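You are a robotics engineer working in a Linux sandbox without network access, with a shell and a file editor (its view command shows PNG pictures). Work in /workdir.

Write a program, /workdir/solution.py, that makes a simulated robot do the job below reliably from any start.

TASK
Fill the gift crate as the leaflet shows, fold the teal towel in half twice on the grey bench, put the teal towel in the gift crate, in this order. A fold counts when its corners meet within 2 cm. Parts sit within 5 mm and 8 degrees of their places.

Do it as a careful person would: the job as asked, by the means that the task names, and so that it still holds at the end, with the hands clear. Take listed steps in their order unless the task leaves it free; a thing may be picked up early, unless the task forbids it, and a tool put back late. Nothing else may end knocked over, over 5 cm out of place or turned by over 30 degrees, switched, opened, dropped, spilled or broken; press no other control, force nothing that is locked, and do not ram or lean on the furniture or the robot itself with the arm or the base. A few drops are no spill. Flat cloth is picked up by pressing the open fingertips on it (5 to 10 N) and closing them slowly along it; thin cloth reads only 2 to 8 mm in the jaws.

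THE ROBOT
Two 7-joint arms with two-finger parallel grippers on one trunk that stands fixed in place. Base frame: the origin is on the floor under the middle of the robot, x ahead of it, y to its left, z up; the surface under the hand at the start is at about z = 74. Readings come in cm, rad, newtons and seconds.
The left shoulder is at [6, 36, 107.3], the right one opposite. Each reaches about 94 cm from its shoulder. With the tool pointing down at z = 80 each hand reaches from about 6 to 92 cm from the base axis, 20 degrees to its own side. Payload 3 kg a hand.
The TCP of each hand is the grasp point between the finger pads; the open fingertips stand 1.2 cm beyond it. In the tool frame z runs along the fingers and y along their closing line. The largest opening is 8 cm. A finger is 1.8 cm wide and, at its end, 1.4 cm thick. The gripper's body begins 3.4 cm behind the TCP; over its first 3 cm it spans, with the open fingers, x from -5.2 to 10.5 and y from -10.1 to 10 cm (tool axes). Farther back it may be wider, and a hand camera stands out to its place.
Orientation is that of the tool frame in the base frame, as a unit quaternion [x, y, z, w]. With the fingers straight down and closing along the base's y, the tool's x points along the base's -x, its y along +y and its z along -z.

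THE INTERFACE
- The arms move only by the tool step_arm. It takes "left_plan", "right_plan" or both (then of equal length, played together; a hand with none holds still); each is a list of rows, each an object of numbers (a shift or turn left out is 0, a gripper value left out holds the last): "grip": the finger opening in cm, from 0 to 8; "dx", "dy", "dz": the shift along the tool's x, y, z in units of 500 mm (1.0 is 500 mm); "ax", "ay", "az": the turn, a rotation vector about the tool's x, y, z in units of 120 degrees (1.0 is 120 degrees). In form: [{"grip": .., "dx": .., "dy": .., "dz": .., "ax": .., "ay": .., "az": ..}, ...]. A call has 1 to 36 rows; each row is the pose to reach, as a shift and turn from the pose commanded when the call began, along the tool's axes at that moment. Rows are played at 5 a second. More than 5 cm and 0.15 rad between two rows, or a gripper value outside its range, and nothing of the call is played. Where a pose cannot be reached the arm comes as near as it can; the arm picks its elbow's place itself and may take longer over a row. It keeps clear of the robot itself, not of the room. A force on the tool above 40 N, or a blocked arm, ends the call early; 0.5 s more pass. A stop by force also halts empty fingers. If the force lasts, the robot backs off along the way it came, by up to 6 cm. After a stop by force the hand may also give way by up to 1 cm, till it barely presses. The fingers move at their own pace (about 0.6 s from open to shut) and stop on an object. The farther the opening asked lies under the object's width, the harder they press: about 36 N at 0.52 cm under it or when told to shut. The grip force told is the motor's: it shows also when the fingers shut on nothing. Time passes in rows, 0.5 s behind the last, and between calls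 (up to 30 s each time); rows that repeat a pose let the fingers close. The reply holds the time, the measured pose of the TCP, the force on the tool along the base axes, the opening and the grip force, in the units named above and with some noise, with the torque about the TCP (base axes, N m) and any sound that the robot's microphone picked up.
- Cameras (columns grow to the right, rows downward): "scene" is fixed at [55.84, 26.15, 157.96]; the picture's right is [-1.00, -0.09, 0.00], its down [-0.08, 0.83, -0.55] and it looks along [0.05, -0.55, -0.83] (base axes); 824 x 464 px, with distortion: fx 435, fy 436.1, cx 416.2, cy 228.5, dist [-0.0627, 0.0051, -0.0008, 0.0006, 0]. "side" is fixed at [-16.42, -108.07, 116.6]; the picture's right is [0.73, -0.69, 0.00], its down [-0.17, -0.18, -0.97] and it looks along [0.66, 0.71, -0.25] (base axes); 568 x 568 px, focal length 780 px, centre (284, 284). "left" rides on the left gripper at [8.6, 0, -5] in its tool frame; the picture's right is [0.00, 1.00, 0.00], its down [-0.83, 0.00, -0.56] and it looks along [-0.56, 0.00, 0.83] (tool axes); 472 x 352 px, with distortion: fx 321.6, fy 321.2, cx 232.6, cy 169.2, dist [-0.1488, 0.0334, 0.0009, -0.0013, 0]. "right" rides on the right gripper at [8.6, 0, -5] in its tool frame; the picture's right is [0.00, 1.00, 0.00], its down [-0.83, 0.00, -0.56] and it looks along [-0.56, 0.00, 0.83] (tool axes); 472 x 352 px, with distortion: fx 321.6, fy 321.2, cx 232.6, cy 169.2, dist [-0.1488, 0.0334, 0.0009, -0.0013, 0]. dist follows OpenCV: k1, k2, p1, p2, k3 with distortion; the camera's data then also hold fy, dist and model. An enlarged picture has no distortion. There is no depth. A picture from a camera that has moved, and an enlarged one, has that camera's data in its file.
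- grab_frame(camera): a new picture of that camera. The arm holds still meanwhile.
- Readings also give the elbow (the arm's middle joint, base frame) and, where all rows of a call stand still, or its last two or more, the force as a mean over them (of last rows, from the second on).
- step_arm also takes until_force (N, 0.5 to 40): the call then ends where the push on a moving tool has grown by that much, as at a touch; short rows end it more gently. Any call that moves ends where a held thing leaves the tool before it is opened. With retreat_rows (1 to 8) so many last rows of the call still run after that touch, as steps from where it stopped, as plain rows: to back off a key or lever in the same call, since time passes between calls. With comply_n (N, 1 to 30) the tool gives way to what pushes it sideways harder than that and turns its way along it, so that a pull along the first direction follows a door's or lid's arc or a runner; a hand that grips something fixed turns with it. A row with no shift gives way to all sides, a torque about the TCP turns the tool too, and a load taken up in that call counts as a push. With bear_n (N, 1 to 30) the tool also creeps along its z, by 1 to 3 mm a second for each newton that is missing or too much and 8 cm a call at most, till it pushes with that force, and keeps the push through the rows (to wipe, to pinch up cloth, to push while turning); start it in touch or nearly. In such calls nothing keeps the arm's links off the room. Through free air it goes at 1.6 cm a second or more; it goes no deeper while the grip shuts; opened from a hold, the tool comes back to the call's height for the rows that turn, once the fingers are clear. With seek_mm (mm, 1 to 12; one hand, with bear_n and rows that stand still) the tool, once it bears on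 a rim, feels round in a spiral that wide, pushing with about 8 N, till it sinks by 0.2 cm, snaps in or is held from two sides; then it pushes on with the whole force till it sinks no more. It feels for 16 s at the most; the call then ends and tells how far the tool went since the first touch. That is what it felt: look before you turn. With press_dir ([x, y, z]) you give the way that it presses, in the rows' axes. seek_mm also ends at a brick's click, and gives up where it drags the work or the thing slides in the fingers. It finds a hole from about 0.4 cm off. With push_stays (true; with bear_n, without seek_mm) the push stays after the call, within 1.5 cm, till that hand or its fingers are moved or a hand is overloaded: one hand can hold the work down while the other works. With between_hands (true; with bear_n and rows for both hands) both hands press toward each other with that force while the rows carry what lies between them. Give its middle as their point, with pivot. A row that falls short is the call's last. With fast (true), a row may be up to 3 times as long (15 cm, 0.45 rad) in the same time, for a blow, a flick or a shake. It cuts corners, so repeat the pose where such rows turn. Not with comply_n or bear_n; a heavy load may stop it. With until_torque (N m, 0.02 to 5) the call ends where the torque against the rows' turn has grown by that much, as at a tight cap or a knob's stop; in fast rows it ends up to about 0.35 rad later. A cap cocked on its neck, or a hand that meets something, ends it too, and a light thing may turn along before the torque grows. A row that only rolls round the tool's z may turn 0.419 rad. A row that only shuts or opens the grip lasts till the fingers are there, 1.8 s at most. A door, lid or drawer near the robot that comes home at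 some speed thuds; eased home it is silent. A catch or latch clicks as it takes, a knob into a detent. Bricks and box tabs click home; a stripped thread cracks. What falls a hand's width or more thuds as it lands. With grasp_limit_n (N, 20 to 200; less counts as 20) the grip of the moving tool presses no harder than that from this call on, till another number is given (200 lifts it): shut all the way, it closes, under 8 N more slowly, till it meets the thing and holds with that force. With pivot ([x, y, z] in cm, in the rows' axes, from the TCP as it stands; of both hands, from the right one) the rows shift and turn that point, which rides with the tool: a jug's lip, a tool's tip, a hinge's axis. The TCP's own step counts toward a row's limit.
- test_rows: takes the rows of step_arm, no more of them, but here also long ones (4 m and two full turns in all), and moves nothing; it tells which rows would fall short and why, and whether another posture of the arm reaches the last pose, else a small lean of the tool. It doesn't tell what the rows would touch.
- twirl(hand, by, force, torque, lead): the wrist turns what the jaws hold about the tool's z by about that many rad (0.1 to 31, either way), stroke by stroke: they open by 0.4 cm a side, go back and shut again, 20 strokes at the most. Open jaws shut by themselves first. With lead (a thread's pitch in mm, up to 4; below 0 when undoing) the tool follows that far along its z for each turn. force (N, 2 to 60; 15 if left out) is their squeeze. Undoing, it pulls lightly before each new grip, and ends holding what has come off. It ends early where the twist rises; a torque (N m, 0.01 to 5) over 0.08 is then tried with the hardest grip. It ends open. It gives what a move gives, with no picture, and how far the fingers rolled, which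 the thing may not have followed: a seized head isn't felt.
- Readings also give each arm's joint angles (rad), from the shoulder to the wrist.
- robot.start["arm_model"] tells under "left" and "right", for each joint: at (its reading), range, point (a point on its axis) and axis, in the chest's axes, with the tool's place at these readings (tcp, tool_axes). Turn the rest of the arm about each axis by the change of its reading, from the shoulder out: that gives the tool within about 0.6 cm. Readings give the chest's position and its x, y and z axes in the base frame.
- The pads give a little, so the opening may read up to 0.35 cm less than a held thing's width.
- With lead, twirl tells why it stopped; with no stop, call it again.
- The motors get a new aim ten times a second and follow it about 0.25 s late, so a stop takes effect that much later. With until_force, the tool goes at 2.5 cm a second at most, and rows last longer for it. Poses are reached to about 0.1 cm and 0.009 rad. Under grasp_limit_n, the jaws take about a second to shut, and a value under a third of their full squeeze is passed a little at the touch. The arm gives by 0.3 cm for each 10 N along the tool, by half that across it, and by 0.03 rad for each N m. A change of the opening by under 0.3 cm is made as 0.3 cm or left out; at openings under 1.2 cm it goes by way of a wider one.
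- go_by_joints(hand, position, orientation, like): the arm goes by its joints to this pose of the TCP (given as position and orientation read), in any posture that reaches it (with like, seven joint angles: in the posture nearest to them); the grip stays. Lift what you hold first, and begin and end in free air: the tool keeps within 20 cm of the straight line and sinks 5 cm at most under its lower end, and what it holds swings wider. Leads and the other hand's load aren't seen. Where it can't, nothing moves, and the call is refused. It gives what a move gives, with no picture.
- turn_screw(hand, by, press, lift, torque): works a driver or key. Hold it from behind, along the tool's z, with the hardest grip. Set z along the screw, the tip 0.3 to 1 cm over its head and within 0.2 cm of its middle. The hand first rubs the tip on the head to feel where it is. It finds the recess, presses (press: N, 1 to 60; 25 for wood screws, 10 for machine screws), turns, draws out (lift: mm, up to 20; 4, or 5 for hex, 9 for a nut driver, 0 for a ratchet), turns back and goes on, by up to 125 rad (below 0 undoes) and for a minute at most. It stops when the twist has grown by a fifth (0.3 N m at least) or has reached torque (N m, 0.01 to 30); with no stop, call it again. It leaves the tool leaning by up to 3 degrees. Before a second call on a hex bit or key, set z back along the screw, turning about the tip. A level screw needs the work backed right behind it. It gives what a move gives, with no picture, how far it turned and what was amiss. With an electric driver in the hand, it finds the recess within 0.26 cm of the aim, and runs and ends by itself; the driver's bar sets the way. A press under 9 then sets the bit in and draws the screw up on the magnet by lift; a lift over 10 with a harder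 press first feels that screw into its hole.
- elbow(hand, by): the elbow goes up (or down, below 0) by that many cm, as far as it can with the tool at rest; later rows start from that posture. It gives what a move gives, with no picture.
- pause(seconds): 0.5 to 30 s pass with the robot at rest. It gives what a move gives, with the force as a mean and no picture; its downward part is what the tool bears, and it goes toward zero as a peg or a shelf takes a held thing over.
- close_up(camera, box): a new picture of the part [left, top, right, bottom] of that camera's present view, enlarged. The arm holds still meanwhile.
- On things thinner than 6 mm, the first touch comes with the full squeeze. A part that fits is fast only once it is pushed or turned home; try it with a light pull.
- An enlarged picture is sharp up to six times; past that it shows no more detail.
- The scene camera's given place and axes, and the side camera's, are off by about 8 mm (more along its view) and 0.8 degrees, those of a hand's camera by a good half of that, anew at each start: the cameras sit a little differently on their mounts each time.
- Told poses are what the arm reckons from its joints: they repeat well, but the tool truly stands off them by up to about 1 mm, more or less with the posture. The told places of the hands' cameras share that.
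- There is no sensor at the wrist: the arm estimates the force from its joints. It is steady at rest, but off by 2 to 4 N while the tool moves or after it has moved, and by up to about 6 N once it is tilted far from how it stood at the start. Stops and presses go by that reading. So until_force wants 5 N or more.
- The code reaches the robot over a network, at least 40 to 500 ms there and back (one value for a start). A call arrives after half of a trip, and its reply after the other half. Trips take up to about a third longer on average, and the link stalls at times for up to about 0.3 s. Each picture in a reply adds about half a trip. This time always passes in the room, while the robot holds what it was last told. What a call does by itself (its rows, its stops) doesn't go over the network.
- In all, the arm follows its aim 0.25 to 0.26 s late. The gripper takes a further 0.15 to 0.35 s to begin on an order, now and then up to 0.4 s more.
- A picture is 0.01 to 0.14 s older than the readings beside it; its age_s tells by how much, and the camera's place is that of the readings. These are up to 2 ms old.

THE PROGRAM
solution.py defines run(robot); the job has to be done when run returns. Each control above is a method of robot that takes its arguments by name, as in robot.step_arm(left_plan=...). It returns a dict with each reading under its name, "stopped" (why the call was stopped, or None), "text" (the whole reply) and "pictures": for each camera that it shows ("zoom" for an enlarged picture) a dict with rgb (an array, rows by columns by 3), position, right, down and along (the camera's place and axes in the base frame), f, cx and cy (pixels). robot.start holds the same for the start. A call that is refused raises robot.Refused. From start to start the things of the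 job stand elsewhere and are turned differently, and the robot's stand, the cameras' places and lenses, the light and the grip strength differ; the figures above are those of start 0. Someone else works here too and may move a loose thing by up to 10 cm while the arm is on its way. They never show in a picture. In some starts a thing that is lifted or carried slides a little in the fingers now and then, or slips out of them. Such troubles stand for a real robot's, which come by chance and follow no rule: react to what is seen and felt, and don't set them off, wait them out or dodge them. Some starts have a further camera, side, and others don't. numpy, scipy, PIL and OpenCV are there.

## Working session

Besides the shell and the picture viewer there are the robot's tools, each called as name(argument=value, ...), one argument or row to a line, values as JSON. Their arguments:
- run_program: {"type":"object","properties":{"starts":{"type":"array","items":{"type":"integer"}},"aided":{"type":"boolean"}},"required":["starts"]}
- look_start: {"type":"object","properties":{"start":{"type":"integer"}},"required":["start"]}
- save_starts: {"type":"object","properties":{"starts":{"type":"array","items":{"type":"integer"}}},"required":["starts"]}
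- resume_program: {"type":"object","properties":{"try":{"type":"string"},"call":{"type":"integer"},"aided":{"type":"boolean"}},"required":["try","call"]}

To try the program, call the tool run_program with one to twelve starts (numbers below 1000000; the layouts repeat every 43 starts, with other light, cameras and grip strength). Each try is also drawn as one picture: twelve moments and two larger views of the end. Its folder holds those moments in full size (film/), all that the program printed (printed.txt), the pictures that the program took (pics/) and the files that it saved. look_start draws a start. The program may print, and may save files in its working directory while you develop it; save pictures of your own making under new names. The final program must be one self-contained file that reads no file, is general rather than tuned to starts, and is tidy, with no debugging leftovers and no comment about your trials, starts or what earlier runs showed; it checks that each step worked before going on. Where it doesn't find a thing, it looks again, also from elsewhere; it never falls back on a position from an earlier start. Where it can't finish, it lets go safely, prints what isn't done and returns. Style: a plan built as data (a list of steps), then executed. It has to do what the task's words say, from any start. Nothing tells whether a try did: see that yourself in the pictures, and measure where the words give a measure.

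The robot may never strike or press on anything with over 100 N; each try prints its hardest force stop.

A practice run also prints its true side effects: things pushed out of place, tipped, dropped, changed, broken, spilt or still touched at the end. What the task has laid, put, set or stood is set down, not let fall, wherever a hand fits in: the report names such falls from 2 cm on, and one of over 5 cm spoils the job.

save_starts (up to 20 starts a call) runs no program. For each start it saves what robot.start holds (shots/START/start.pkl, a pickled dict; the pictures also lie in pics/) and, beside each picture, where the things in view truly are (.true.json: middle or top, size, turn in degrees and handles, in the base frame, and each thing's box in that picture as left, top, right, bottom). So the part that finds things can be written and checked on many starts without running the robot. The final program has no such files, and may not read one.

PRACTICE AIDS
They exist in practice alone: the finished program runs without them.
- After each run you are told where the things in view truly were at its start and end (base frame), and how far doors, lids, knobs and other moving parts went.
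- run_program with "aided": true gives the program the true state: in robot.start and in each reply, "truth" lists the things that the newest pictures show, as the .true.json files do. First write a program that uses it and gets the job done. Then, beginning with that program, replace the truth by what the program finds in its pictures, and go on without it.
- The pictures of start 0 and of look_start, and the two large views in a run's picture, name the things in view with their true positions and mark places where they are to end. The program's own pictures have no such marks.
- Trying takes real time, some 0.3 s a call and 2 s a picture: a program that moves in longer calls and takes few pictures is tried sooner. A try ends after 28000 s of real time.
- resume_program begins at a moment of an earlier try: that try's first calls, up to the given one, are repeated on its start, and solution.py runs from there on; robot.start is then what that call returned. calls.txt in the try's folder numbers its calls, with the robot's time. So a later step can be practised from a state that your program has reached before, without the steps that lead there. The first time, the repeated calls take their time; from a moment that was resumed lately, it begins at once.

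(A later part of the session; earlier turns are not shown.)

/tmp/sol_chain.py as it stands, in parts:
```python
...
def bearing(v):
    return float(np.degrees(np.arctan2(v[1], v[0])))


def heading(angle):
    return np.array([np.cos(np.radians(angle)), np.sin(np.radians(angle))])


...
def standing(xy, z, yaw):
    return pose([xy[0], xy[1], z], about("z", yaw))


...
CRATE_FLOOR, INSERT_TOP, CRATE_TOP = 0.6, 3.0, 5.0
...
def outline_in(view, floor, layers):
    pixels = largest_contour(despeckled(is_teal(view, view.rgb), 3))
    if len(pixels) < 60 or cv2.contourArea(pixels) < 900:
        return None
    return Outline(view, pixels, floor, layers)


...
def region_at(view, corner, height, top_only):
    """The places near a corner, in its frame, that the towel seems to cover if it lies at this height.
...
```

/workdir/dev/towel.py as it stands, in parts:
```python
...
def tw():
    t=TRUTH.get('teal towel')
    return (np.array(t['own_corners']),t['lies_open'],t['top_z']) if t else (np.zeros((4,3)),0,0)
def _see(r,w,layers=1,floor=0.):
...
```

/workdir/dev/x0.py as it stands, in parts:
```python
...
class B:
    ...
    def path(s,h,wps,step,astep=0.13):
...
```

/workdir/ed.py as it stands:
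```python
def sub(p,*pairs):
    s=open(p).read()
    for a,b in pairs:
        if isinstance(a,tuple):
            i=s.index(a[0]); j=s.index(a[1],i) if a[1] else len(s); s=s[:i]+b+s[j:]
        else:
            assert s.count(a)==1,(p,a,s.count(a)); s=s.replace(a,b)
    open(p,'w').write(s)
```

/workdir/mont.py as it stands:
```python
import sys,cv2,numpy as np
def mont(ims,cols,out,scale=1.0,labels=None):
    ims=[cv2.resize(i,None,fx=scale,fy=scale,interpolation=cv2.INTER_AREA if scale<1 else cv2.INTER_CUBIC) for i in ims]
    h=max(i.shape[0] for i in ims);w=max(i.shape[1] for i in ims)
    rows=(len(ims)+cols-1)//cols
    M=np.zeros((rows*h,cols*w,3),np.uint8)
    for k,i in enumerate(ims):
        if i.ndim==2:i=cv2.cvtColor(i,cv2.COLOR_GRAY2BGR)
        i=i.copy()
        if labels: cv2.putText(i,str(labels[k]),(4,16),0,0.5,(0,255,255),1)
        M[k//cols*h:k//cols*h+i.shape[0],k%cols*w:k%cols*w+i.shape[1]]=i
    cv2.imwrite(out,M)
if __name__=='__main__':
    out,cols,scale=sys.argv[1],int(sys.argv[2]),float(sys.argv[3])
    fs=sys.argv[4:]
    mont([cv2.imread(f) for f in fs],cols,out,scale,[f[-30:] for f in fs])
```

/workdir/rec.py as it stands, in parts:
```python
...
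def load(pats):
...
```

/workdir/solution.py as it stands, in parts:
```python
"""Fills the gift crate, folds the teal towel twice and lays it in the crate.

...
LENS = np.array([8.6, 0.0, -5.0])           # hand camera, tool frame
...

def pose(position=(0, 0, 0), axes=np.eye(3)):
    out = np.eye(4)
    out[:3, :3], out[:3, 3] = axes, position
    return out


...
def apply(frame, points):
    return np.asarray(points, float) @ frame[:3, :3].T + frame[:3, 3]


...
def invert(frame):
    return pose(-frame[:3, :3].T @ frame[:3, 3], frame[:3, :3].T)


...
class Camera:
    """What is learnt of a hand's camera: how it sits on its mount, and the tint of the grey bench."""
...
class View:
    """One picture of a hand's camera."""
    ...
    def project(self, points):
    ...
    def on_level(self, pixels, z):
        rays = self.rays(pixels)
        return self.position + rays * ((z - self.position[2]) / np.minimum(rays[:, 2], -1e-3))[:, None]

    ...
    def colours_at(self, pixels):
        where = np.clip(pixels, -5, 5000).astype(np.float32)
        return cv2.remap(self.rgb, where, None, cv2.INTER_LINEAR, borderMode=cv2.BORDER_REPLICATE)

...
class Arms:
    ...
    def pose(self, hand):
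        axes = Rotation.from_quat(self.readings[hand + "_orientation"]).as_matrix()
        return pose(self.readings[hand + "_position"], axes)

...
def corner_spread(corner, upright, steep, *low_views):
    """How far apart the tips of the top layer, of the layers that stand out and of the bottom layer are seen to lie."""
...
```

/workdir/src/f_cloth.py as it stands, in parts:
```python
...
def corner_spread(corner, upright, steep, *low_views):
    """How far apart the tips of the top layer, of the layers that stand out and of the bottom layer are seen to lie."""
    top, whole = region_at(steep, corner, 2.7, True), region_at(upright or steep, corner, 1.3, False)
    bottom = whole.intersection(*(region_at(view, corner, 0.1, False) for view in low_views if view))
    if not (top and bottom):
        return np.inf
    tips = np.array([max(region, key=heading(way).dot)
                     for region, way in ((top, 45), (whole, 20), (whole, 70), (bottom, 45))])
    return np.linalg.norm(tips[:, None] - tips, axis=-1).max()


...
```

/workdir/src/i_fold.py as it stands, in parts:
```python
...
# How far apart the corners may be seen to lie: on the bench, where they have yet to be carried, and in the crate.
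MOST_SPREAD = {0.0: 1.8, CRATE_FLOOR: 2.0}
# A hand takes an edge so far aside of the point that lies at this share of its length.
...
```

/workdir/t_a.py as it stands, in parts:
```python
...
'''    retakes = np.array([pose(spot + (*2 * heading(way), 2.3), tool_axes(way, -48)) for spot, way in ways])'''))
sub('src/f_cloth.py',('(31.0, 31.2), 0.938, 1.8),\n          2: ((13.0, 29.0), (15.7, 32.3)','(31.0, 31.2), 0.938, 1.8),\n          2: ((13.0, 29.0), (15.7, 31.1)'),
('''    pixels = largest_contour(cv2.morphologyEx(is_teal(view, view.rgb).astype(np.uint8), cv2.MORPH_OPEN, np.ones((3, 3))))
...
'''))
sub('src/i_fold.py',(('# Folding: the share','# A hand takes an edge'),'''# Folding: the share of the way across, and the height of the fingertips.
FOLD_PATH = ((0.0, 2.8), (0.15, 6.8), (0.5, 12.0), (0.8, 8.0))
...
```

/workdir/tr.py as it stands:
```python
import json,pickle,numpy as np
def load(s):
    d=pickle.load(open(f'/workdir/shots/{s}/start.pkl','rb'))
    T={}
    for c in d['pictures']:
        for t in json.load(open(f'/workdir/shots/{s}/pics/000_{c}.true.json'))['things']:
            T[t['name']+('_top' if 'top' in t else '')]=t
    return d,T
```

```bash
cd /workdir && cat > t_cr.py <<'E'
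import pickle,glob,json,os,numpy as np,cv2
from solution import *
from mont import mont
np.set_printoptions(suppress=True,precision=2,linewidth=200)
if not os.path.exists('/tmp/cr.pkl'):
    S=[]
    for f in sorted(glob.glob('runs/07[23]_*/log.pkl')):
        for e in pickle.load(open(f,'rb')):
            if 'zooms' in e and 'teal towel' in e['T']: S.append((f[5:-8].replace('_start','/'),e['zooms'],e['corner'],np.array(e['T']['teal towel']['own_corners']),e['L']))
    pickle.dump(S,open('/tmp/cr.pkl','wb'))
S=pickle.load(open('/tmp/cr.pkl','rb'))
def mk(z):
    if z is None: return None
    c=Camera(); c.mount,c.grey=z[2],z[3]; return View(z[0],c,z[1],8)
def fview(run,n,cam,kind='zoom'):
    d=json.load(open(f'runs/{run}/pics/{n}_{kind}.json')); d={k:np.array(v) if isinstance(v,list) else v for k,v in d.items()}
    d['rgb']=cv2.imread(f'runs/{run}/pics/{n}_{kind}.png')[...,::-1]
    A=np.column_stack([d['right'],d['down'],d['along']]); C=np.column_stack([(0,1,0),(-.83,0,-.56),(-.56,0,.83)])
    ax=Rotation.from_matrix(A@np.linalg.inv(C)).as_matrix()
    return View(d,cam,pose(d['position']-ax@LENS,ax),8)
D=[(n,[mk(z) for z in Z],c,C,L) for n,Z,c,C,L in S]
if __name__=='__main__':
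  print(len(D)); ims=[];lab=[]
  for n,V,c,C,L in D:
    if c[2,3]<74.1: continue
    T=apply(invert(c),C[L]); h=np.linalg.norm((T[:,None]-T)[...,:2],axis=2).max()
    print(n,'%.2f %.2f'%(h,corner_spread(c,V[0],V[1] or V[0])),T[:,:2].ravel(),T[:,2])
    G=np.arange(-4,1.5,.03); grid=np.stack(np.meshgrid(G,G,[1.3]),-1)[:,:,0]
    for v in V[:2]:
        v=v or V[1]; im=np.clip(v.colours_at(v.project(apply(c,grid)))[...,::-1]*1.6,0,255).astype(np.uint8).copy()
        for k,p in enumerate(T):
            q=apply(invert(c),v.on_level(v.project(apply(c,p)[None]),c[2,3]+1.3))[0]
            cv2.circle(im,tuple(int(x) for x in (q[:2]-G[0])/.03),2,[(0,0,255),(0,200,255),(255,0,255),(255,255,255)][k],-1)
        ims.append(im); lab.append(n+' %.1f'%h)
  mont(ims,8,'v/a.png',1.,lab)
E
python t_cr.py; ls runs/074_start215/pics/41*.png
```

```text
69
072/48 1.20 1.23 [ 0.2  -0.25 -0.03  0.04 -0.01 -0.16 -1.   -0.35] [0.3 0.9 1.6 2.5]
072/50 1.82 1.31 [ 0.24 -0.19 -0.2   0.16 -1.58 -0.09 -0.36 -1.16] [0.3 0.9 1.9 1.9]
072/57 1.36 0.89 [-0.77  0.23 -1.27  0.17 -0.83 -0.08 -0.08 -0.5 ] [0.3 1.  1.5 2.1]
072/57 0.78 1.07 [-0.01 -0.55 -0.15 -0.16  0.05 -0.15 -0.5  -0.7 ] [0.3 0.9 1.5 2.3]
072/61 1.53 1.58 [-0.69 -1.29 -0.69 -0.99  0.11  0.01 -0.19 -0.99] [0.3 0.9 2.1 3. ]
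072/64 1.20 0.96 [-0.27 -0.96 -0.35  0.24  0.29 -0.42 -0.42 -0.27] [0.3 1.1 1.7 2.9]
073/130 1.03 0.73 [-0.35  0.06 -0.87  0.19  0.09 -0.18 -0.43 -0.05] [0.3 0.9 1.3 2.6]
073/133 0.67 1.11 [-0.1   0.06 -0.12 -0.14 -0.01 -0.05 -0.63 -0.3 ] [0.3 1.1 1.7 2.9]
073/138 1.12 0.95 [-0.51 -1.1  -0.3  -0.71  0.02 -0.12 -0.88 -0.19] [0.3 0.9 1.4 2.2]
073/140 1.41 1.02 [-0.83 -1.11 -0.47 -0.67  0.08 -0.02 -0.14 -0.94] [0.3 0.8 1.3 2.1]
073/146 1.61 0.92 [-0.8  -1.1  -0.49 -0.15  0.29  0.09 -0.71  0.21] [0.3 0.8 1.3 2.1]
073/150 1.42 1.65 [-1.06 -0.69 -1.37 -0.5  -1.21  0.11 -0.25 -0.94] [0.3 0.8 1.5 2.5]
073/152 1.56 1.49 [-0.97 -0.33 -1.37 -0.03 -0.88  0.28 -0.25 -1.11] [0.4 0.9 1.7 1.9]
073/157 0.50 0.36 [-0.71 -0.28 -0.61 -0.27 -0.61 -0.27 -0.21 -0.26] [0.3 0.9 1.5 2.5]
073/158 1.44 0.63 [-1.29 -0.87 -1.06 -0.59 -0.01 -0.21 -0.6  -0.14] [0.3 0.8 0.9 2. ]
073/163 1.66 1.64 [-0.62 -0.31 -1.13 -0.26 -0.86  0.07 -0.01 -1.36] [0.3 1.  1.5 2.1]
073/165 0.81 1.23 [-0.29 -0.37 -0.19 -0.58 -0.27 -0.07 -0.21 -0.88] [0.3 0.9 1.5 2.6]
073/169 1.20 0.90 [-0.89 -0.87 -0.47 -0.21 -0.1   0.04 -0.99 -0.07] [0.3 1.  1.6 2.2]
runs/074_start215/pics/410_right.png
runs/074_start215/pics/413_left.png
runs/074_start215/pics/414_zoom.png
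runs/074_start215/pics/418_left.png
runs/074_start215/pics/419_zoom.png
```

View /workdir/v/a.png

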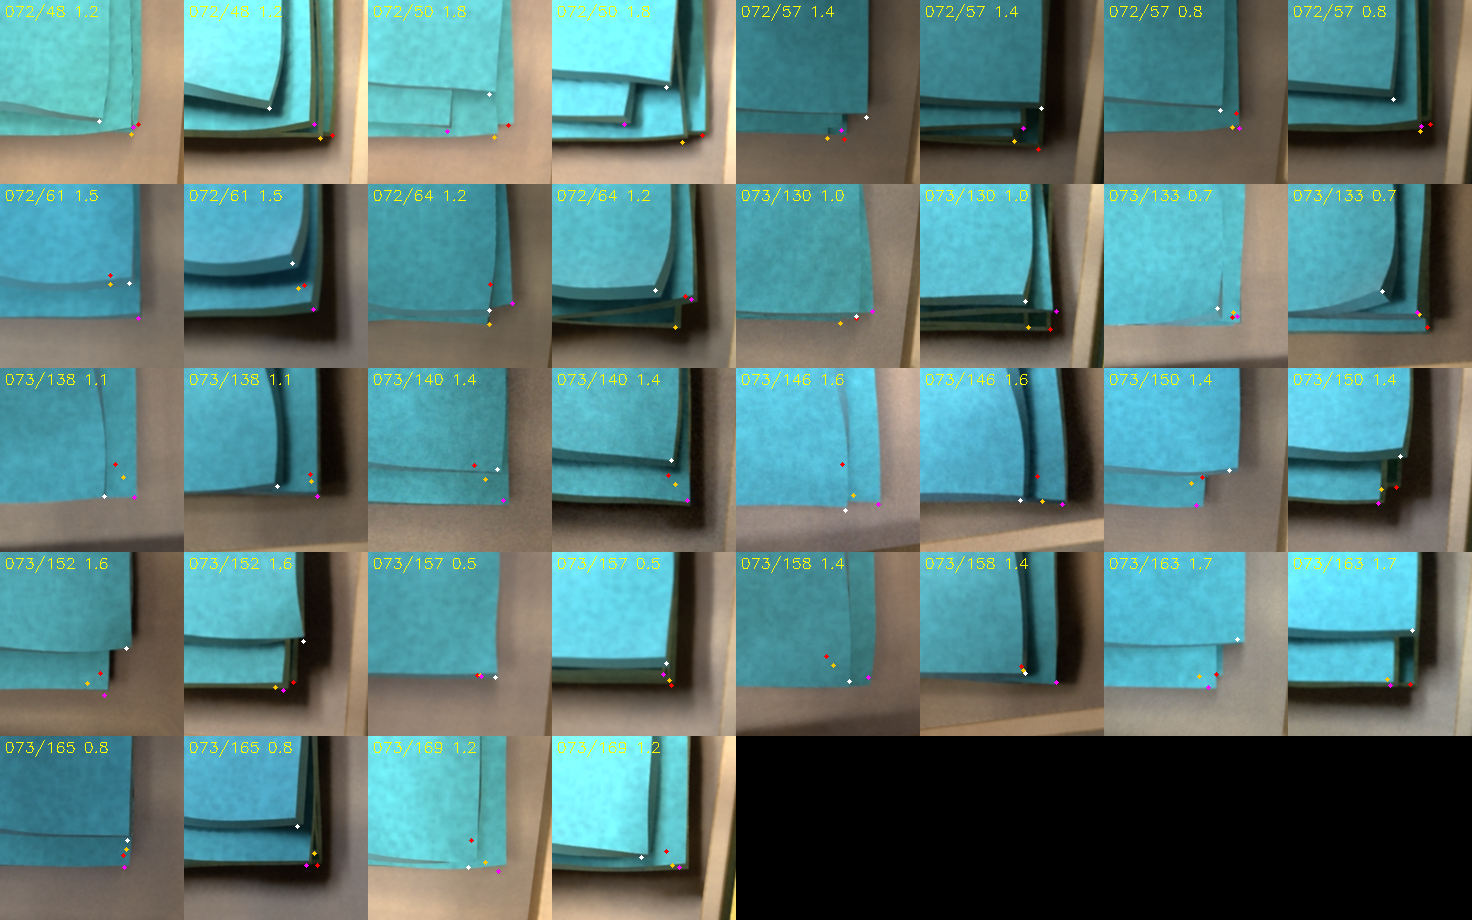

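```bash
cd /workdir && cat > t_cr2.py <<'E'
from t_cr import *
def est(corner,upright,steep,*low,angles=(20,70),show=False):
    top, whole = region_at(steep, corner, 2.7, True), region_at(upright or steep, corner, 1.3, False)
    bottom = whole.intersection(*(region_at(view, corner, 0.1, False) for view in low if view))
    if not (top and bottom): return np.inf
    tips = np.array([max(region, key=heading(way).dot) for region, way in ((top, 45), *((whole,a) for a in angles), (bottom, 45))])
    if show: print(tips.ravel())
    return np.linalg.norm(tips[:, None] - tips, axis=-1).max()
cam=Camera(); fview('074_start215','002',cam,'left')
V=[fview('074_start215',n,cam) for n in ('414','419')]
o=outline_in(fview('074_start215','410',Camera(),'right'),.6,4); k=np.linalg.norm(o.corners-(66,-17),axis=1).argmin(); way=bearing(o.middle-o.corners[k]); print(o.corners,way)
c=standing(o.corners[k],74.6,way+135)
A=((20,70),(14,76),(10,80),(7,83))
for a in A: print('215',a,est(c,*V,angles=a,show=True))
R=[]
for n,V,c,C,L in D:
    h=np.linalg.norm((C[:,None]-C)[...,:2],axis=2).max()
    R.append([c[2,3]>74.1,h]+[est(c,V[0],V[1] or V[0],*V[2:],angles=a) for a in A])
R=np.array(R)
for cr in (0,1):
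    X=R[(R[:,0]==cr)&np.isfinite(R).all(1)]; print(cr,len(X),'mean',(X[:,2:]-X[:,1:2]).mean(0),'sd',(X[:,2:]-X[:,1:2]).std(0)); print(X[np.argsort(X[:,1])].T[1:].round(1))
E
python t_cr2.py
```

```text
[[ 48.61 -28.11]
 [ 63.84 -30.74]
 [ 66.31 -16.42]
 [ 51.08 -13.79]] -146.5325824725247
[ 0.21 -1.55  0.43 -1.55 -0.11 -0.47 -0.11 -0.47]
215 (20, 70) 1.2074767078498845
[ 0.21 -1.55  0.43 -1.55 -1.32 -0.11 -0.11 -0.47]
215 (14, 76) 2.2701596860132955
[ 0.21 -1.55  0.43 -1.55 -1.32 -0.11 -0.11 -0.47]
215 (10, 80) 2.2701596860132955
[ 0.21 -1.55  0.43 -1.55 -1.32 -0.11 -0.11 -0.47]
215 (7, 83) 2.2701596860132955
0 51 mean [0.12 0.13 0.14 0.17] sd [0.62 0.62 0.62 0.63]
[[0.6 0.8 0.9 1.  1.  1.1 1.1 1.2 1.2 1.2 1.2 1.3 1.3 1.3 1.3 1.3 1.3 1.4 1.4 1.4 1.4 1.4 1.4 1.5 1.6 1.6 1.6 1.6 1.7 1.7 1.7 1.7 1.8 1.8 1.8 1.8 1.9 1.9 1.9 1.9 2.1 2.2 2.2 2.4 2.4 2.4 3.1 3.1 3.2
  3.3 4.5]
 [0.5 0.7 1.1 1.5 1.3 1.4 1.4 1.1 0.9 1.4 1.6 1.5 1.5 1.5 1.3 1.4 1.4 1.9 1.5 1.6 1.5 1.7 1.4 1.7 1.4 1.6 2.  1.6 1.7 1.8 1.8 1.8 1.7 2.  1.9 2.1 1.7 2.5 1.9 2.  2.6 2.6 2.4 1.9 3.  2.5 6.6 3.  1.9
  2.2 3.2]
 [0.5 0.7 1.1 1.5 1.3 1.4 1.4 1.1 1.2 1.4 1.6 1.5 1.5 1.5 1.3 1.4 1.4 1.9 1.5 1.6 1.5 1.9 1.4 1.7 1.4 1.6 2.  1.8 1.7 1.7 1.8 1.8 1.7 2.  1.9 2.1 1.7 2.5 1.9 2.  2.6 2.6 2.4 1.9 3.  2.5 6.6 3.  1.9
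  2.2 3.2]
 [0.5 0.7 1.4 1.5 1.3 1.4 1.4 1.1 1.2 1.4 1.5 1.5 1.5 1.5 1.3 1.4 1.4 1.9 1.5 1.6 1.5 2.  1.4 1.7 1.9 1.8 2.  1.8 1.7 1.7 1.8 1.8 1.7 2.  1.9 2.1 1.7 2.5 1.9 2.  2.6 2.3 2.4 1.9 3.  2.5 6.6 3.  1.9
  2.2 3.2]
 [0.8 0.7 1.4 1.5 1.3 1.4 1.5 1.1 1.2 1.4 1.5 1.5 1.5 1.5 1.3 1.4 1.4 1.9 1.5 1.6 1.5 2.3 1.4 1.9 2.4 2.  2.  1.8 1.7 1.7 1.8 1.8 1.7 2.  1.9 2.1 1.7 2.5 1.9 2.  2.6 2.2 2.4 1.9 3.  2.5 6.6 3.  1.9
  2.2 3.2]]
1 18 mean [-0.15 -0.15 -0.12 -0.07] sd [0.35 0.34 0.35 0.32]
[[0.5 0.7 0.8 0.8 1.  1.1 1.2 1.2 1.2 1.4 1.4 1.4 1.4 1.5 1.6 1.6 1.7 1.8]
 [0.4 1.1 1.1 1.2 0.7 0.9 1.2 1.  0.9 0.9 1.  1.7 0.6 1.6 1.5 0.9 1.6 1.3]
 [0.4 1.1 1.1 1.2 0.7 0.9 1.2 1.  0.9 0.9 1.  1.7 0.7 1.6 1.5 0.9 1.6 1.3]
 [0.4 1.1 1.1 1.2 1.2 0.9 1.2 1.  0.9 0.9 1.  1.7 0.7 1.6 1.5 0.9 1.6 1.3]
 [0.4 1.1 1.1 1.2 1.2 0.9 1.2 1.  0.9 1.2 1.  1.7 0.8 1.6 1.8 1.1 1.6 1.3]]
```

```bash
cd /workdir && python - <<'E'
from ed import sub
sub('src/f_cloth.py',("(whole, 20), (whole, 70)","(whole, 13), (whole, 77)"))
sub('src/i_fold.py',("MOST_SPREAD = {0.0: 1.8, CRATE_FLOOR: 2.0}","MOST_SPREAD = {0.0: 1.8, CRATE_FLOOR: 1.85}"))
E
grep -E "LOST|LOCATED|REST|RELOC" runs/073_*/trace.txt runs/054_*/trace.txt runs/052_*/trace.txt | cut -c6-190 | grep -v RELOC; for d in runs/074_*; do echo $d $(tail -1 $d/calls.txt); done
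```

```text
073_start165/trace.txt:92|165   LOST nail brus 0.0
073_start165/trace.txt:100|178   LOCATED nail brus crate xy [ -6.49 -28.15   2.6 ] axis [0. 0. 1.] err [-0.15  0.11  0.  ] tilt 0/0  LOG 28
054_start11/trace.txt:86|147   LOCATED lotion bo crate xy [-0.86  0.82  2.2 ] axis [ 1.    0.06 -0.  ] err [ 0.02 -0.12  0.  ] tilt 90/90  LOG 30
054_start11/trace.txt:86|147 lotion bo c11.9 w3.2 [-0.35  0.   -4.5 ] tw-16 l0 tw-40 l0 REST dz0.6
054_start11/trace.txt:99|170 lotion bo c12.0 w3.2 [-0.35  0.   -4.5 ] tw-40 l0 tw-40 l0 REST dz0.6
054_start11/trace.txt:113|188 lotion bo c12.0 w3.2 [-0.35  0.   -4.5 ] tw-40 l0 tw40 l0 REST dz0.6
054_start11/trace.txt:121|202   LOST lotion bo 0.0
054_start11/trace.txt:143|241   LOCATED lotion bo crate xy [  2.12 -18.15   1.59] axis [ 0.92  0.39 -0.  ] err [ 0.05 -0.14 -0.01] tilt 90/90  LOG 46
054_start11/trace.txt:143|241 lotion bo c13.0 w3.2 [-0.7  0.  -3.6] tw20 l9 tw39 l8 REST dz0.6
054_start11/trace.txt:156|262 lotion bo c12.0 w3.2 [-0.35  0.   -4.5 ] tw40 l0 tw40 l0 REST dz0.6
054_start11/trace.txt:170|280 lotion bo c12.0 w3.2 [-0.35  0.   -4.5 ] tw40 l0 tw-40 l0 REST dz0.6
054_start11/trace.txt:184|300 lotion bo c12.0 w3.2 [-0.35  0.   -4.5 ] tw-40 l0 tw40 l0 REST dz0.6
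054_start11/trace.txt:198|320 lotion bo c12.0 w3.2 [-0.35  0.   -4.5 ] tw40 l0 tw40 l0 REST dz0.6
054_start11/trace.txt:212|338 lotion bo c12.0 w3.2 [-0.35  0.   -4.5 ] tw40 l0 tw40 l0 REST dz0.6
054_start11/trace.txt:226|354 lotion bo c12.0 w3.2 [-0.35  0.   -4.5 ] tw40 l0 tw40 l0 REST dz0.6
054_start11/trace.txt:240|372 lotion bo c12.0 w3.2 [-0.35  0.   -4.5 ] tw40 l0 tw40 l0 REST dz0.6
054_start23/trace.txt:82|167   LOCATED body wash crate xy [12.48  3.2   5.4 ] axis [-0.  0.  1.] err [-0.    0.15 -0.  ] tilt 0/0 packed LOG 25
runs/074_start215 373 656.0 s step_arm
runs/074_start217 386 639.2 s step_arm
runs/074_start218 407 699.2 s step_arm
runs/074_start220 641 1293.2 s step_arm
runs/074_start221 407 708.1 s step_arm
runs/074_start222 595 1260.4 s step_arm
runs/074_start223 1522 3162.1 s step_arm
runs/074_start225 116 213.0 s go_by_joints
runs/074_start227 439 727.8 s step_arm
runs/074_start228 627 1069.6 s step_arm
runs/074_start229 383 666.1 s step_arm
runs/074_start230 369 609.9 s step_arm
```

```bash
cd /workdir && ls shots/33/pics; python - <<'E'
from tr import load
st,T=load(33)
for k,t in T.items(): print(k,t.get('centre') or t.get('top'),t.get('yaw'),t.get('size'))
E
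python mont.py v/a.png 2 1 shots/33/pics/000_scene.png shots/33/pics/000_left.png shots/33/pics/000_right.png $(ls shots/33/pics/000_side.png 2>/dev/null); cat src/h_towel.py
```

```text
000_left.json
000_left.png
000_left.true.json
000_right.json
000_right.png
000_right.true.json
000_scene.json
000_scene.png
000_scene.true.json
000_side.json
000_side.png
000_side.true.json
gift crate [67.1, 32.4, 76.5] -46.0 [22.2, 34.6, 5.0]
small shampoo bottle [85.3, 17.8, 78.8] -45.0 [3.2, 3.2, 8.8]
small body wash bottle [87.0, 24.1, 78.8] -45.0 [3.2, 3.2, 8.8]
small lotion bottle [80.8, 22.3, 78.8] -45.0 [3.2, 3.2, 8.8]
hand cream jar [69.3, 10.2, 76.6] -45.0 [4.4, 4.4, 4.4]
guest soap carton [79.0, 16.1, 77.5] -45.0 [5.8, 2.2, 6.2]
lip balm [76.3, 1.1, 77.3] -177.0 [1.9, 1.9, 6.6]
scent roller [72.3, 15.3, 78.4] -45.0 [1.9, 1.9, 8.0]
nail brush carton [77.1, 10.6, 77.0] -45.0 [5.6, 2.0, 5.2]
gift card [90.8, 27.9, 78.9] -45.0 [6.0, 0.3, 9.0]
teal towel [51.4, 52.1, 76.2] None None
grey bench_top [89.8, 35.4, 74.0] -45.0 [181.0, 79.0]
gift crate_top [62.4, 27.9, 74.6] -46.0 [21.0, 20.4]
# ---------------------------------------------------------------- spreading the towel

DEEP_FLAP = 4.5                             # what is taken of an edge that does not lie flat
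# Laying out: how far the fingertips have gone along, their height, and how much of the run-up is left.
LAY_PATH = ((0.0, 33.0, 1.0), (0.0, 26.5, 1.0), (4.5, 21.0, 0.4),
            (13.5, 12.0, 0.15), (21.5, 4.5, 0.0), (26.2, 1.2, 0.0))
RUN_UPS = (6.0, 1.0)
# A two-handed lift lays the towel along the site (way 1) or against it; sense -1 turns the held edge backward.
Lay = namedtuple("Lay", "way sense run_up")


class Motion(namedtuple("Motion", "pivot turn goal")):
    """Turns things on the bench about the pivot, and takes that to the goal."""

    def of(self, points):
        return (points - self.pivot) @ about("z", self.turn)[:2, :2].T + self.goal


class Spoiled(Exception):
    """The towel does not lie as the step needs it."""


class Inexact(Spoiled):
    """The towel is folded, but not exactly enough."""


def lay_stops(site, lay, span=None):
    """Stops that lay the hanging towel on the site, for two hands so far apart or for one."""
    out = yaw_of(site) + 180 * (lay.way < 0)

    def stops(y):
        return [Stop(apply(site, (lay.way * (run - share * lay.run_up - 14.6), y, z)), out, LAND if z < 5 else AIR,
                     lay.sense * lay.way) for run, z, share in LAY_PATH]

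    return {hand: stops(sign * span / 2) for hand, sign in SIGN.items()} if span else stops(0.0)


def prepare_bench(world):
    """Makes both cameras ready and chooses where the towel is to lie."""
    helper = other(world.packer)
    world.park(world.packer)
    world.calibrate(helper)
    views = [see_towel(world)[1], *world.look_around("left", apply(world.bench(), (-16, 30, 0)), 40, (-40, 40))]
    world.front = find_front(world, views)
    square = np.array([(x, y, 0) for x, y in product((-15, 15), repeat=2)])
    sites = []
    for turn, depth, aside in product((0, -30, 30, -60, 60, -90, 90), (3, 5, 8, 12, 17), (16, 19, 22, 25, 28)):
        corners = square @ about("z", turn).T
        site = world.front @ standing((depth - corners[:, 0].min(), aside - corners[:, 1].min()), 0, turn)
        cost = abs(turn) / 30 + max(8 - depth, 0) / 4 + depth / 40 + abs(aside - 25) / 4
        promising = all(cost < known for known, _ in sites)
        if promising and on_free_bench(world, apply(site, 1.05 * square), 1):
            ways = [lay_stops(site, Lay(way, 1, 1.0), SIDE - 2 * INSET) for way in (-1, 1)]
            taking = {hand: [stops[-1]._replace(leeway=TAKE)] for hand, stops in ways[0].items()}
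            costs = [min(plan_strokes(None, stops)[0], 12) for stops in (taking, *ways)]
            sites.append((cost + costs[0] + min(costs[1:]) + 0.3 * max(costs[1:]), site))
    world.site = min(sites, key=lambda option: option[0])[1]


def pairs_of(outline, last_hold, in_vain):
    """Pairs of the outline's tips: how well worth lifting, whether they seem to span an edge, and the two.

    What has hung lowest, or sticks out farthest, is likely to be one of the towel's own corners.
    """
    pairs, tips = [], outline.tips()
    origin = outline.points.mean(0) if last_hold is None else last_hold.mean(0)
    corner = max((tip for tip, _ in tips), key=lambda tip: length(tip - origin), default=None)
    for (a, angle_a), (b, angle_b) in permutations(tips, 2):
        span, out = length(b - a), normal_of(unit(b - a))
        bulge, depth = ((outline.points - a) @ out).max(), ((a - outline.points) @ out).max()
        if span < 18.5 or bulge > depth + 4 or (span > SIDE + 6 and outline.area > 600):
            continue
        square = sum(np.clip(1.3 - abs(angle - 90) / 30, 0, 1) for angle in (angle_a, angle_b))
        edge = square * np.clip(1.5 - bulge / 2, 0, 1) * np.clip(1.3 - abs(span - SIDE) / 5, 0, 1)
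        again = last_hold is not None and max(np.linalg.norm(last_hold - tip, axis=1).min() for tip in (a, b)) < 8
        worth = 4 * edge * (0.4 if again else 1) + min(span, SIDE) / 2.5 + (360 - angle_a - angle_b) / 60
        worth += 3 * (corner is a or corner is b) * (outline.area < 600) - (4 + 2 * in_vain) * again
        pairs.append((worth, edge > 0.9, a, b))
    return sorted(pairs, key=lambda pair: -pair[0])


def lift_options(world, outline, pairs, deep):
    """The ways to lift the towel by two places and lay it on the site."""
    for worth, is_edge, a, b in pairs:
        along, flaps = unit(b - a), np.linspace(FLAP[1] if is_edge and not deep else DEEP_FLAP, FLAP[1], 3)
        pins = [outline.pin(tip, inward, normal_of(along), flaps) for tip, inward in ((a, along), (b, -along))]
        out, middle = bearing(normal_of(along)), np.mean(pins, axis=0)
        for lay in map(Lay._make, product((1, -1), (1, -1), RUN_UPS)):
            turn = wrap(yaw_of(world.site) + 180 * (lay.sense < 0) - out)
            if abs(turn) > 125:
                continue
            stops = lay_stops(world.site, lay, length(pins[1] - pins[0]))
            for hand, pin in zip(HANDS, pins[::-lay.sense]):
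                raised = 0.6 * middle + 0.4 * outline.middle + about("z", turn / 3)[:2, :2] @ (pin - middle)
                stops[hand][:0] = [Stop(lifted(pin, 0.6), out, TAKE), Stop(lifted(pin, 5), out, AIR),
                                   Stop(lifted(raised, 27), out + turn / 3, AIR)]
            slack = (RUN_UPS[0] - lay.run_up) * (0.4 if is_edge else 0.05)
            yield Option(abs(turn) / 90 + (0.5 if is_edge else 2.5) * (lay.way > 0) + slack - worth, stops, lay)


def stretch(arms, nips):
    """Moves the hands apart until the towel is taut; returns their distance, or None if one lets go."""
    along, start = unit(nips["left"].tip - nips["right"].tip), length(nips["left"].tip - nips["right"].tip)

    def pull_at(span):
        arms.play({hand: [(nip.moved(along * SIGN[hand] * (span - start) / 2).pose(), None)] * 3
                   for hand, nip in nips.items()})
        return (arms.force("right") - arms.force("left")) @ along / 2

    span = start - 2.4 * (start > 23)
    pull_at(span)
    span += 1.2
    slack, pull = pull_at(span), 0.0
    while pull < 2.5 and span < 35 and holding(arms, HANDS):
        span += 1.2
        pull = pull_at(span) - slack
    return span - pull / 3.5 if holding(arms, HANDS) else None


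def lift_and_lay(world, relief, lift):
    """Returns where the fingertips let go, or None."""
    arms, first, span = world.arms, at_stop(lift.strokes, 0), None
    if not hover(world, first):
        return None
    if not pinch(arms, first, 1, 1.2):
        release(arms, first)
        return None
    if carry(arms, {hand: nips[1:4] for hand, nips in lift.strokes.items()}, 3.0):
        span = stretch(arms, at_stop(lift.strokes, 3))
    if span:
        camera_sides = [nip.side for nip in first.values()]
        _, laying = plan_strokes(relief, lay_stops(world.site, lift.details, span), 1, camera_sides)
        laying = laying or {hand: nips[3:] for hand, nips in lift.strokes.items()}
        if carry(arms, laying, 2.0):
            release(arms, at_stop(laying, -1))
            world.towel_spot = world.site[:2, 3]
            return np.array([nips[-1].tip[:2] for nips in laying.values()])
    put_down(world, HANDS)
    return None


def inner_points(outline):
    """The place deepest inside the outline, then places just inside its tips."""
    deepest = max((outline.middle + step for step in product(range(-9, 10), repeat=2)), key=outline.depth)
    return [deepest] + [tip + 3 * unit(deepest - tip) for tip, _ in sorted(outline.tips(), key=lambda tip: tip[1])]


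def hang_and_lay(world, relief, outline, attempt):
    """Lifts the towel with one hand until it falls open, and lays it down along the site."""
    for point in np.roll(inner_points(outline), -attempt, axis=0):
        top, options = 1.0 if relief.gaps(lifted(point, 0), 2) > -0.1 else CRATE_TOP, []
        for hand, out, way in product(HANDS, range(0, 360, 45), (1, -1)):
            pin, sense = point - heading(out) * SWEEP / 2, 1 if abs(wrap(out - yaw_of(world.site))) <= 90 else -1
            options.append(Option(0.0, {hand: [Stop(lifted(pin, top), out, TAKE), Stop(lifted(pin, 38), out, AIR),
                                               *lay_stops(world.site, Lay(way, sense, RUN_UPS[1]))]}))
        chosen = choose(world, relief, options)
        if chosen and hover(world, at_stop(chosen.strokes, 0)):
            onward = {hand: nips[1:] for hand, nips in chosen.strokes.items()}
            if pinch(world.arms, at_stop(chosen.strokes, 0), 1, 2.0) and carry(world.arms, onward):
                release(world.arms, at_stop(chosen.strokes, -1))
                world.towel_spot = world.site[:2, 3]
            else:
                put_down(world, chosen.strokes)
            return
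    raise Failed("the towel cannot be taken where it lies")


def shove_options(world, outline, motion, cost=0.0):
    """The ways to move the towel as it lies, under the open fingertips; it turns well clear of the crate."""
    spot = inner_points(outline)[0]
    radius = np.linalg.norm(outline.points - spot, axis=1).max()
    room = apply(invert(world.front), lifted(motion.of(spot), 0))[:2] - radius - (-3, 11)
    turning = motion.of(spot) - world.front[:2, :2] @ np.minimum(room, 0)
    course = list(zip((spot, turning, turning, turning, motion.of(spot)), np.array((0, 0, 0.5, 1, 1)) * motion.turn))
    for hand, out in product(HANDS, range(0, 180, 45)) if on_free_bench(world, [spot, motion.of(spot)]) else ():
        yield Option(cost, {hand: [Stop(lifted(place - heading(out + turn) * SWEEP / 2, 0.6), out + turn, PUSH)
                                   for place, turn in course]}, motion)


def shove(world, option):
    """Returns how far the hand has turned the towel."""
    arms, ((hand, nips),), turned = world.arms, option.strokes.items(), 0.0
    if hover(world, {hand: nips[0]}):
        come_down(arms, {hand: nips[0].pose(SWEEP)}, 2.0)
        for nip in nips[1:]:
            start = arms.pose(hand)
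            path = arms.paths({hand: [at_height(nip.pose(SWEEP), start[2, 3])]}, shift=1.5)[hand]
            stopped = arms.play({hand: [(start, None)] * 4 + path}, bear_n=7)
            turned += wrap(bearing(arms.pose(hand)[:2, 1]) - bearing(start[:2, 1]))
            if stopped:
                break
        world.towel_spot = arms.pose(hand)[:2, 3]
        arms.move(hand, shifted(arms.pose(hand), UP * HOVER))
    return turned


def to_front(world, a, b):
    """The motion that brings the line from a to b to the site's front."""
    turn = wrap(yaw_of(world.site) + 180 - bearing(normal_of(b - a)))
    return Motion((a + b) / 2, turn, apply(world.site, (-14.0, 0, 0))[:2])


def spread_towel(world):
    """Lifts the towel by two places and lays it out, again and again, until it lies flat and can be folded."""
    last_hold, widest, in_vain, shoved = None, 0.0, 0, False
    for attempt in range(40):
        (outline, _), relief = see_towel(world), Relief(world, None, 12)
        flat = outline.is_neat(1)
        if flat and on_free_bench(world, outline.corners, 0.5) and choose(
                world, relief, fold_options(world, outline.corners, 1, None)):
            return
        if not shoved:
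            widest, in_vain = max(widest, outline.area), 0 if outline.area > widest + 40 else in_vain + 1
        pairs = pairs_of(outline, last_hold, in_vain)
        options = list(lift_options(world, outline, pairs[:8], last_hold is None and not flat))
        for worth, _, a, b in () if shoved else pairs[:3]:
            motion = to_front(world, a, b)
            options += shove_options(world, outline, motion, abs(motion.turn) / 180 - worth + 4)
        chosen = choose(world, relief, options) if in_vain <= 5 and not outline.is_neat(4) else None
        shoved = chosen is not None and isinstance(chosen.details, Motion)
        if shoved:
            shove(world, chosen)
            last_hold = None if last_hold is None else chosen.details.of(last_hold)
        elif chosen:
            last_hold = lift_and_lay(world, relief, chosen)
        else:
            hang_and_lay(world, relief, outline, attempt)
            last_hold, widest = None, 0.0
    raise Failed("the towel does not come flat")
```

```bash
cd /workdir && cat src/g_nip.py
```

```text
# ---------------------------------------------------------------- holding cloth

# By the number of layers: how much of the edge stands up between the fingers, how much lower the
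# sweeping finger goes than the resting one, and the least that the fingers read with all layers between them.
FLAP = {1: 2.8, 2: 3.7, 4: 4.5}
DIP = {1: 0.2, 2: 0.64, 4: 1.3}
THINNEST_HOLD = {1: 0.12, 2: 0.5, 4: 0.75}
SCOOP_ROLL = {1: 7.5, 2: 11.0, 4: 18.0}     # the most that the hand rolls for it
SWEEP = 6.0                                 # the opening before a pinch
FINGER = 1.4
PRESS = 9.0
HOVER = 8.0

# How the hand may lean: its least, best and most roll about the held edge, the most pitch, and the cost of leaning.
Leeway = namedtuple("Leeway", "rolls pitch price")
TAKE, SET, LAND = Leeway((0, 0, 6), 30, 1.0), Leeway((-24, 0, 6), 30, 0.6), Leeway((-24, 24, 24), 30, 0.35)
PUSH, SWING, AIR = Leeway((0, 0, 0), 30, 0.3), Leeway((-36, 0, 36), 36, 0.15), Leeway((-54, 0, 54), 48, 0.1)
# A place of the resting fingertip; out is the bearing to the other finger, sense -1 swaps the two.
Stop = namedtuple("Stop", "tip out leeway sense", defaults=[1])
# A way to do a step: each hand's stops, what else belongs to it, and the nips once they are planned.
Option = namedtuple("Option", "cost stops details strokes", defaults=[None, None])
LEANS = np.array(list(product(range(-54, 55, 6), range(-48, 49, 6))))


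class Nip(namedtuple("Nip", "tip yaw side roll pitch")):
    """A hand whose one fingertip rests while the other, at side along the tool's y, moves."""

    def pose(self, opening=0.0, roll=0.0, lift=0.0):
        axes = tool_axes(self.yaw, self.pitch, -self.side * (self.roll + roll))
        lift += 0.9 * abs(np.sin(np.radians(self.pitch))) - FINGER * min(0.0, np.sin(np.radians(self.roll + roll)))
        return pose(self.tip + UP * lift - axes @ (0, -self.side * opening / 2, TIP), axes)

    def moved(self, shift):
        return self._replace(tip=self.tip + np.r_[shift, 0.0][:3])

    def scoop(self, layers, ease=0.0):
        """The moving finger sweeps along the bench, under the edge, to the resting one."""
        path = []
        for opening in np.linspace(SWEEP, 0, 13):
            roll = min(np.degrees((DIP[layers] - ease) / (opening + FINGER)), SCOOP_ROLL[layers])
            path.append((self.pose(max(opening, 0.3 * layers), roll), opening))
        return path

    def withdrawn(self, opening):
        """The pose with the moving finger so far off and no lower than when it was shut."""
        return self.pose(opening, max(self.roll, 0) * (min((0.5 + FINGER) / (opening + FINGER), 1) - 1))


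@lru_cache(None)
def lean_frames(side, opening=0.0, scoop=0.0):
    return np.array([Nip(np.zeros(3), 0, side, roll + scoop, pitch).withdrawn(opening) for roll, pitch in LEANS])


def leanings(hand, stop, camera_side, layers, pitches):
    """The easiest nips that the arm can make at the stop: their costs, the nips and the tool poses."""
    side = camera_side * stop.sense
    yaw, (roll, pitch), leeway = stop.out - 90 * side, LEANS.T, stop.leeway
    place = standing(stop.tip, stop.tip[2], yaw)
    tools = place @ lean_frames(side)
    spare, (least, best, most) = spare_reach(hand, tools), leeway.rolls
    if leeway not in (SWING, AIR):
        opened = place @ lean_frames(side, SWEEP)
        shut = place @ lean_frames(side, 0.0, SCOOP_ROLL[layers] * (leeway is TAKE))
        spare = np.min([spare, *spare_reach(hand, np.array([opened, pose(UP * HOVER) @ opened, shut]))], axis=0)
    costs = leeway.price * (((roll - best) / 14) ** 2 + (pitch / 20) ** 2) + np.maximum(2.5 - spare, 0) / 2
    costs += 0.3 * ((twist(hand, tools) - WRIST_MIDDLE[hand]) / WRIST_RANGE) ** 4
    usable = (spare > 0.7) & (roll >= least) & (roll <= most)
    usable &= (np.abs(pitch) <= leeway.pitch) & np.isin(pitch, pitches)
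    order = sorted(np.flatnonzero(usable), key=costs.__getitem__)[:40]
    return costs[order], [Nip(stop.tip, yaw, side, *LEANS[k]) for k in order], tools[order]


def easiest_nips(relief, stops, camera_sides, layers, pitches):
    """The cost and a nip for each hand at its stop, such that the hands keep clear of things and of each other."""
    @lru_cache(None)
    def crowding(number, k):
        nip, leeway = nips[number][k], list(stops.values())[number].leeway
        ends = nip.scoop(layers)[::12] if leeway is TAKE else [(nip.withdrawn(gap), gap) for gap in (0.0, FLAP[layers])]
        play = [(*way * heading(nip.yaw), 0.6 * (leeway is TAKE)) for way in ((-1.5, 1.5) if leeway is LAND else (0,))]
        costs = [relief.crowding(np.array([shifted(frame, shift) for shift in play]), gap).max() for frame, gap in ends]
        return max(sum(costs) - 0.8, 0) / 2

    costs, nips, tools = zip(*(leanings(hand, stop, side, layers, pitches)
                               for (hand, stop), side in zip(stops.items(), camera_sides)))
    costs = sum(np.ix_(*costs))
    if len(stops) == 2 and costs.size:
        gaps = arm_gaps(dict(zip(stops, tools)))
        costs = costs + np.where(gaps > 2, np.maximum(7 - gaps, 0) * 0.7, np.inf)
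    for index in np.argsort(costs, axis=None)[:40 * len(stops) ** 2]:
        chosen = np.unravel_index(index, costs.shape)
        cost = costs[chosen] + (sum(crowding(*pair) for pair in enumerate(chosen)) if relief else 0)
        if np.isfinite(cost):
            return cost, {hand: options[k] for hand, options, k in zip(stops, nips, chosen)}
    return np.inf, None


def plan_strokes(relief, stops, layers=1, camera_sides=None):
    """The cost and each hand's nips for its stops, with the cameras on the better sides.

    A hand that holds several layers keeps its pitch, since twisting the held edge shifts them on each other.
    """
    best = np.inf, None
    for pitches, sides in product(sorted(range(-24, 25, 6), key=abs) if layers > 1 else [LEANS[:, 1]],
                                  [camera_sides] if camera_sides else product((1, -1), repeat=len(stops))):
        cost, strokes = 0.0, {hand: [] for hand in stops}
        for k in range(len(next(iter(stops.values())))):
            price, nips = easiest_nips(relief, at_stop(stops, k), sides, layers, pitches)
            cost += price
            if cost >= best[0] or any(k and abs(twist(hand, nip.pose()) - twist(hand, strokes[hand][-1].pose())) > 170
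                                      for hand, nip in nips.items()):
                break
            for hand, nip in nips.items():
                strokes[hand].append(nip)
        else:
            best = cost, strokes
    return best


def at_stop(strokes, k):
    return {hand: nips[k] for hand, nips in strokes.items()}


def approach(nips):
    """The poses by which the open hands come above the nips; two hands do their turning well apart."""
    goals = {}
    for hand, nip in nips.items():
        above, back = nip.pose(SWEEP, lift=HOVER), (SHOULDER[hand] - nip.tip) * (1, 1, 0)
        aside = unit(back) * np.clip(length(back) - 66, 0, 10) + (0, 7 * SIGN[hand] * (len(nips) - 1), 0)
        goals[hand] = [at_height(shifted(above, aside), SAFE_Z + 3), above]
    return goals


def can_follow(world, strokes, layers):
    """Asks the robot whether its arms can do the strokes, with some room to spare between two hands."""
    goals, middle = approach(at_stop(strokes, 0)), np.mean([nips[0].tip for nips in strokes.values()], axis=0)
    for hand, nips in strokes.items():
        goals[hand] += [frame for frame, _ in nips[0].moved(0.6 * unit(middle - nips[0].tip)).scoop(layers)[::12]]
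        goals[hand] += [*(nip.pose() for nip in nips[1:]), nips[-1].withdrawn(SWEEP)]
    count = max(map(len, goals.values()))
    return world.arms.can_reach({hand: goals.get(hand, [world.parking(hand)] * count) for hand in HANDS})


def choose(world, relief, options, layers=1, tested=True):
    """The cheapest of the options that the arms can follow, with its strokes and its whole cost, or None."""
    def crossing(hand, stops):
        room = min(SIGN[hand] * (stop.tip - world.parking(other(hand))[:3, 3])[1] for stop in stops)
        return max(16 - room, 0) / 4

    options = [option._replace(cost=option.cost + crossing(*next(iter(option.stops.items()))))
               if len(option.stops) == 1 else option for option in options]
    waiting, planned, tests = sorted(options, key=lambda option: option.cost), [], 0
    while (waiting or planned) and tests < 6:
        planned.sort(key=lambda option: option.cost)
        if waiting and not (planned and planned[0].cost <= waiting[0].cost):
            option = waiting.pop(0)
            cost, strokes = plan_strokes(relief, option.stops, layers)
            planned += [option._replace(cost=option.cost + cost, strokes=strokes)] * bool(strokes)
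            continue
        option, tests = planned.pop(0), tests + 1
        if not tested or can_follow(world, option.strokes, layers):
            return option
    return None


def hover(world, nips):
    """Brings the open hands above the nips; returns whether they got there."""
    for hand in HANDS:
        if hand not in nips:
            world.park(hand)
    return not world.arms.play(world.arms.paths(approach(nips), SWEEP))


def come_down(arms, starts, clearance):
    """Lowers the open fingertips onto the cloth, which may lie so much higher than at the poses."""
    for lift, options in ((clearance + 2, {}), (clearance, dict(shift=0.7))):
        above = {hand: [shifted(start, UP * lift)] for hand, start in starts.items()}
        if arms.play(arms.paths(above, SWEEP, **options), until_force=12):
            break
    rows = round(4 + 3 * clearance)
    arms.play({hand: [(start, SWEEP)] * rows for hand, start in starts.items()}, starts, bear_n=PRESS)


def pinch(arms, nips, layers, clearance=0.3):
    """Presses the fingertips on the cloth and closes them; where one catches on the bench, once more with less dip."""
    for ease in (0.0, 0.15):
        paths = {hand: nip.scoop(layers, ease) for hand, nip in nips.items()}
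        starts = {hand: path[0][0] for hand, path in paths.items()}
        come_down(arms, starts, clearance)
        if not arms.play({hand: path + path[-1:] * 3 for hand, path in paths.items()}, starts, bear_n=PRESS):
            return holding(arms, nips) and min(arms.width(hand) for hand in nips) > THINNEST_HOLD[layers]
    return False


def holding(arms, hands):
    return all(0.12 < arms.width(hand) < 3 for hand in hands)


def carry(arms, strokes, shift=2.5):
    """Takes the held cloth through the nips; returns whether it came along."""
    for nips in zip(*strokes.values()):
        for hand in strokes:
            arms.raise_elbow(hand)
        if arms.play(arms.paths({hand: [nip.pose()] for hand, nip in zip(strokes, nips)}, shift=shift)):
            return False
    return holding(arms, strokes)


def release(arms, nips, opening=SWEEP):
    """Moves one finger of each hand away so that the edge sinks flat, and lifts the hands."""
    gaps = (*np.linspace(1.2, opening, 8), opening)
    paths = {hand: [(nip.withdrawn(gap), gap) for gap in gaps] for hand, nip in nips.items()}
    lead = arms.paths({hand: [path[0][0]] for hand, path in paths.items()}, 1.2)
    arms.play({hand: lead[hand][:-1] + path for hand, path in paths.items()})
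    arms.play(arms.paths({hand: [shifted(path[-1][0], UP * HOVER)] for hand, path in paths.items()}, shift=1.6))
    part_hands(arms, nips)


def part_hands(arms, hands):
    """Takes two hands that have worked side by side away from each other."""
    if len(hands) == 2:
        away = unit((arms.pose("left") - arms.pose("right"))[:3, 3] * (1, 1, 0))
        arms.play(arms.paths({hand: [shifted(arms.pose(hand), 2 * UP + away * (3 if hand == "left" else -9))]
                              for hand in hands}))


def put_down(world, hands):
    """Lowers whatever the hands still hold over the free bench, and lets go."""
    arms = world.arms
    for hand in hands:
        arms.raise_elbow(hand)
    way = world.site[:2, 3] - np.mean([arms.pose(hand)[:2, 3] for hand in hands], axis=0)
    if any(holding(arms, [hand]) and arms.pose(hand)[2, 3] > BENCH_Z + 6 for hand in hands):
        arms.play(arms.paths({hand: [shifted(arms.pose(hand), np.append(way, 0))] for hand in hands}))
        low = {hand: [at_height(arms.pose(hand), min(arms.pose(hand)[2, 3], BENCH_Z + 6))] for hand in hands}
        arms.play(arms.paths(low), until_force=12)
        world.towel_spot = world.site[:2, 3]
    arms.play({hand: [(arms.pose(hand), SWEEP)] for hand in hands})
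    arms.play(arms.paths({hand: [shifted(arms.pose(hand), UP * HOVER)] for hand in hands}))
    part_hands(arms, hands)
```

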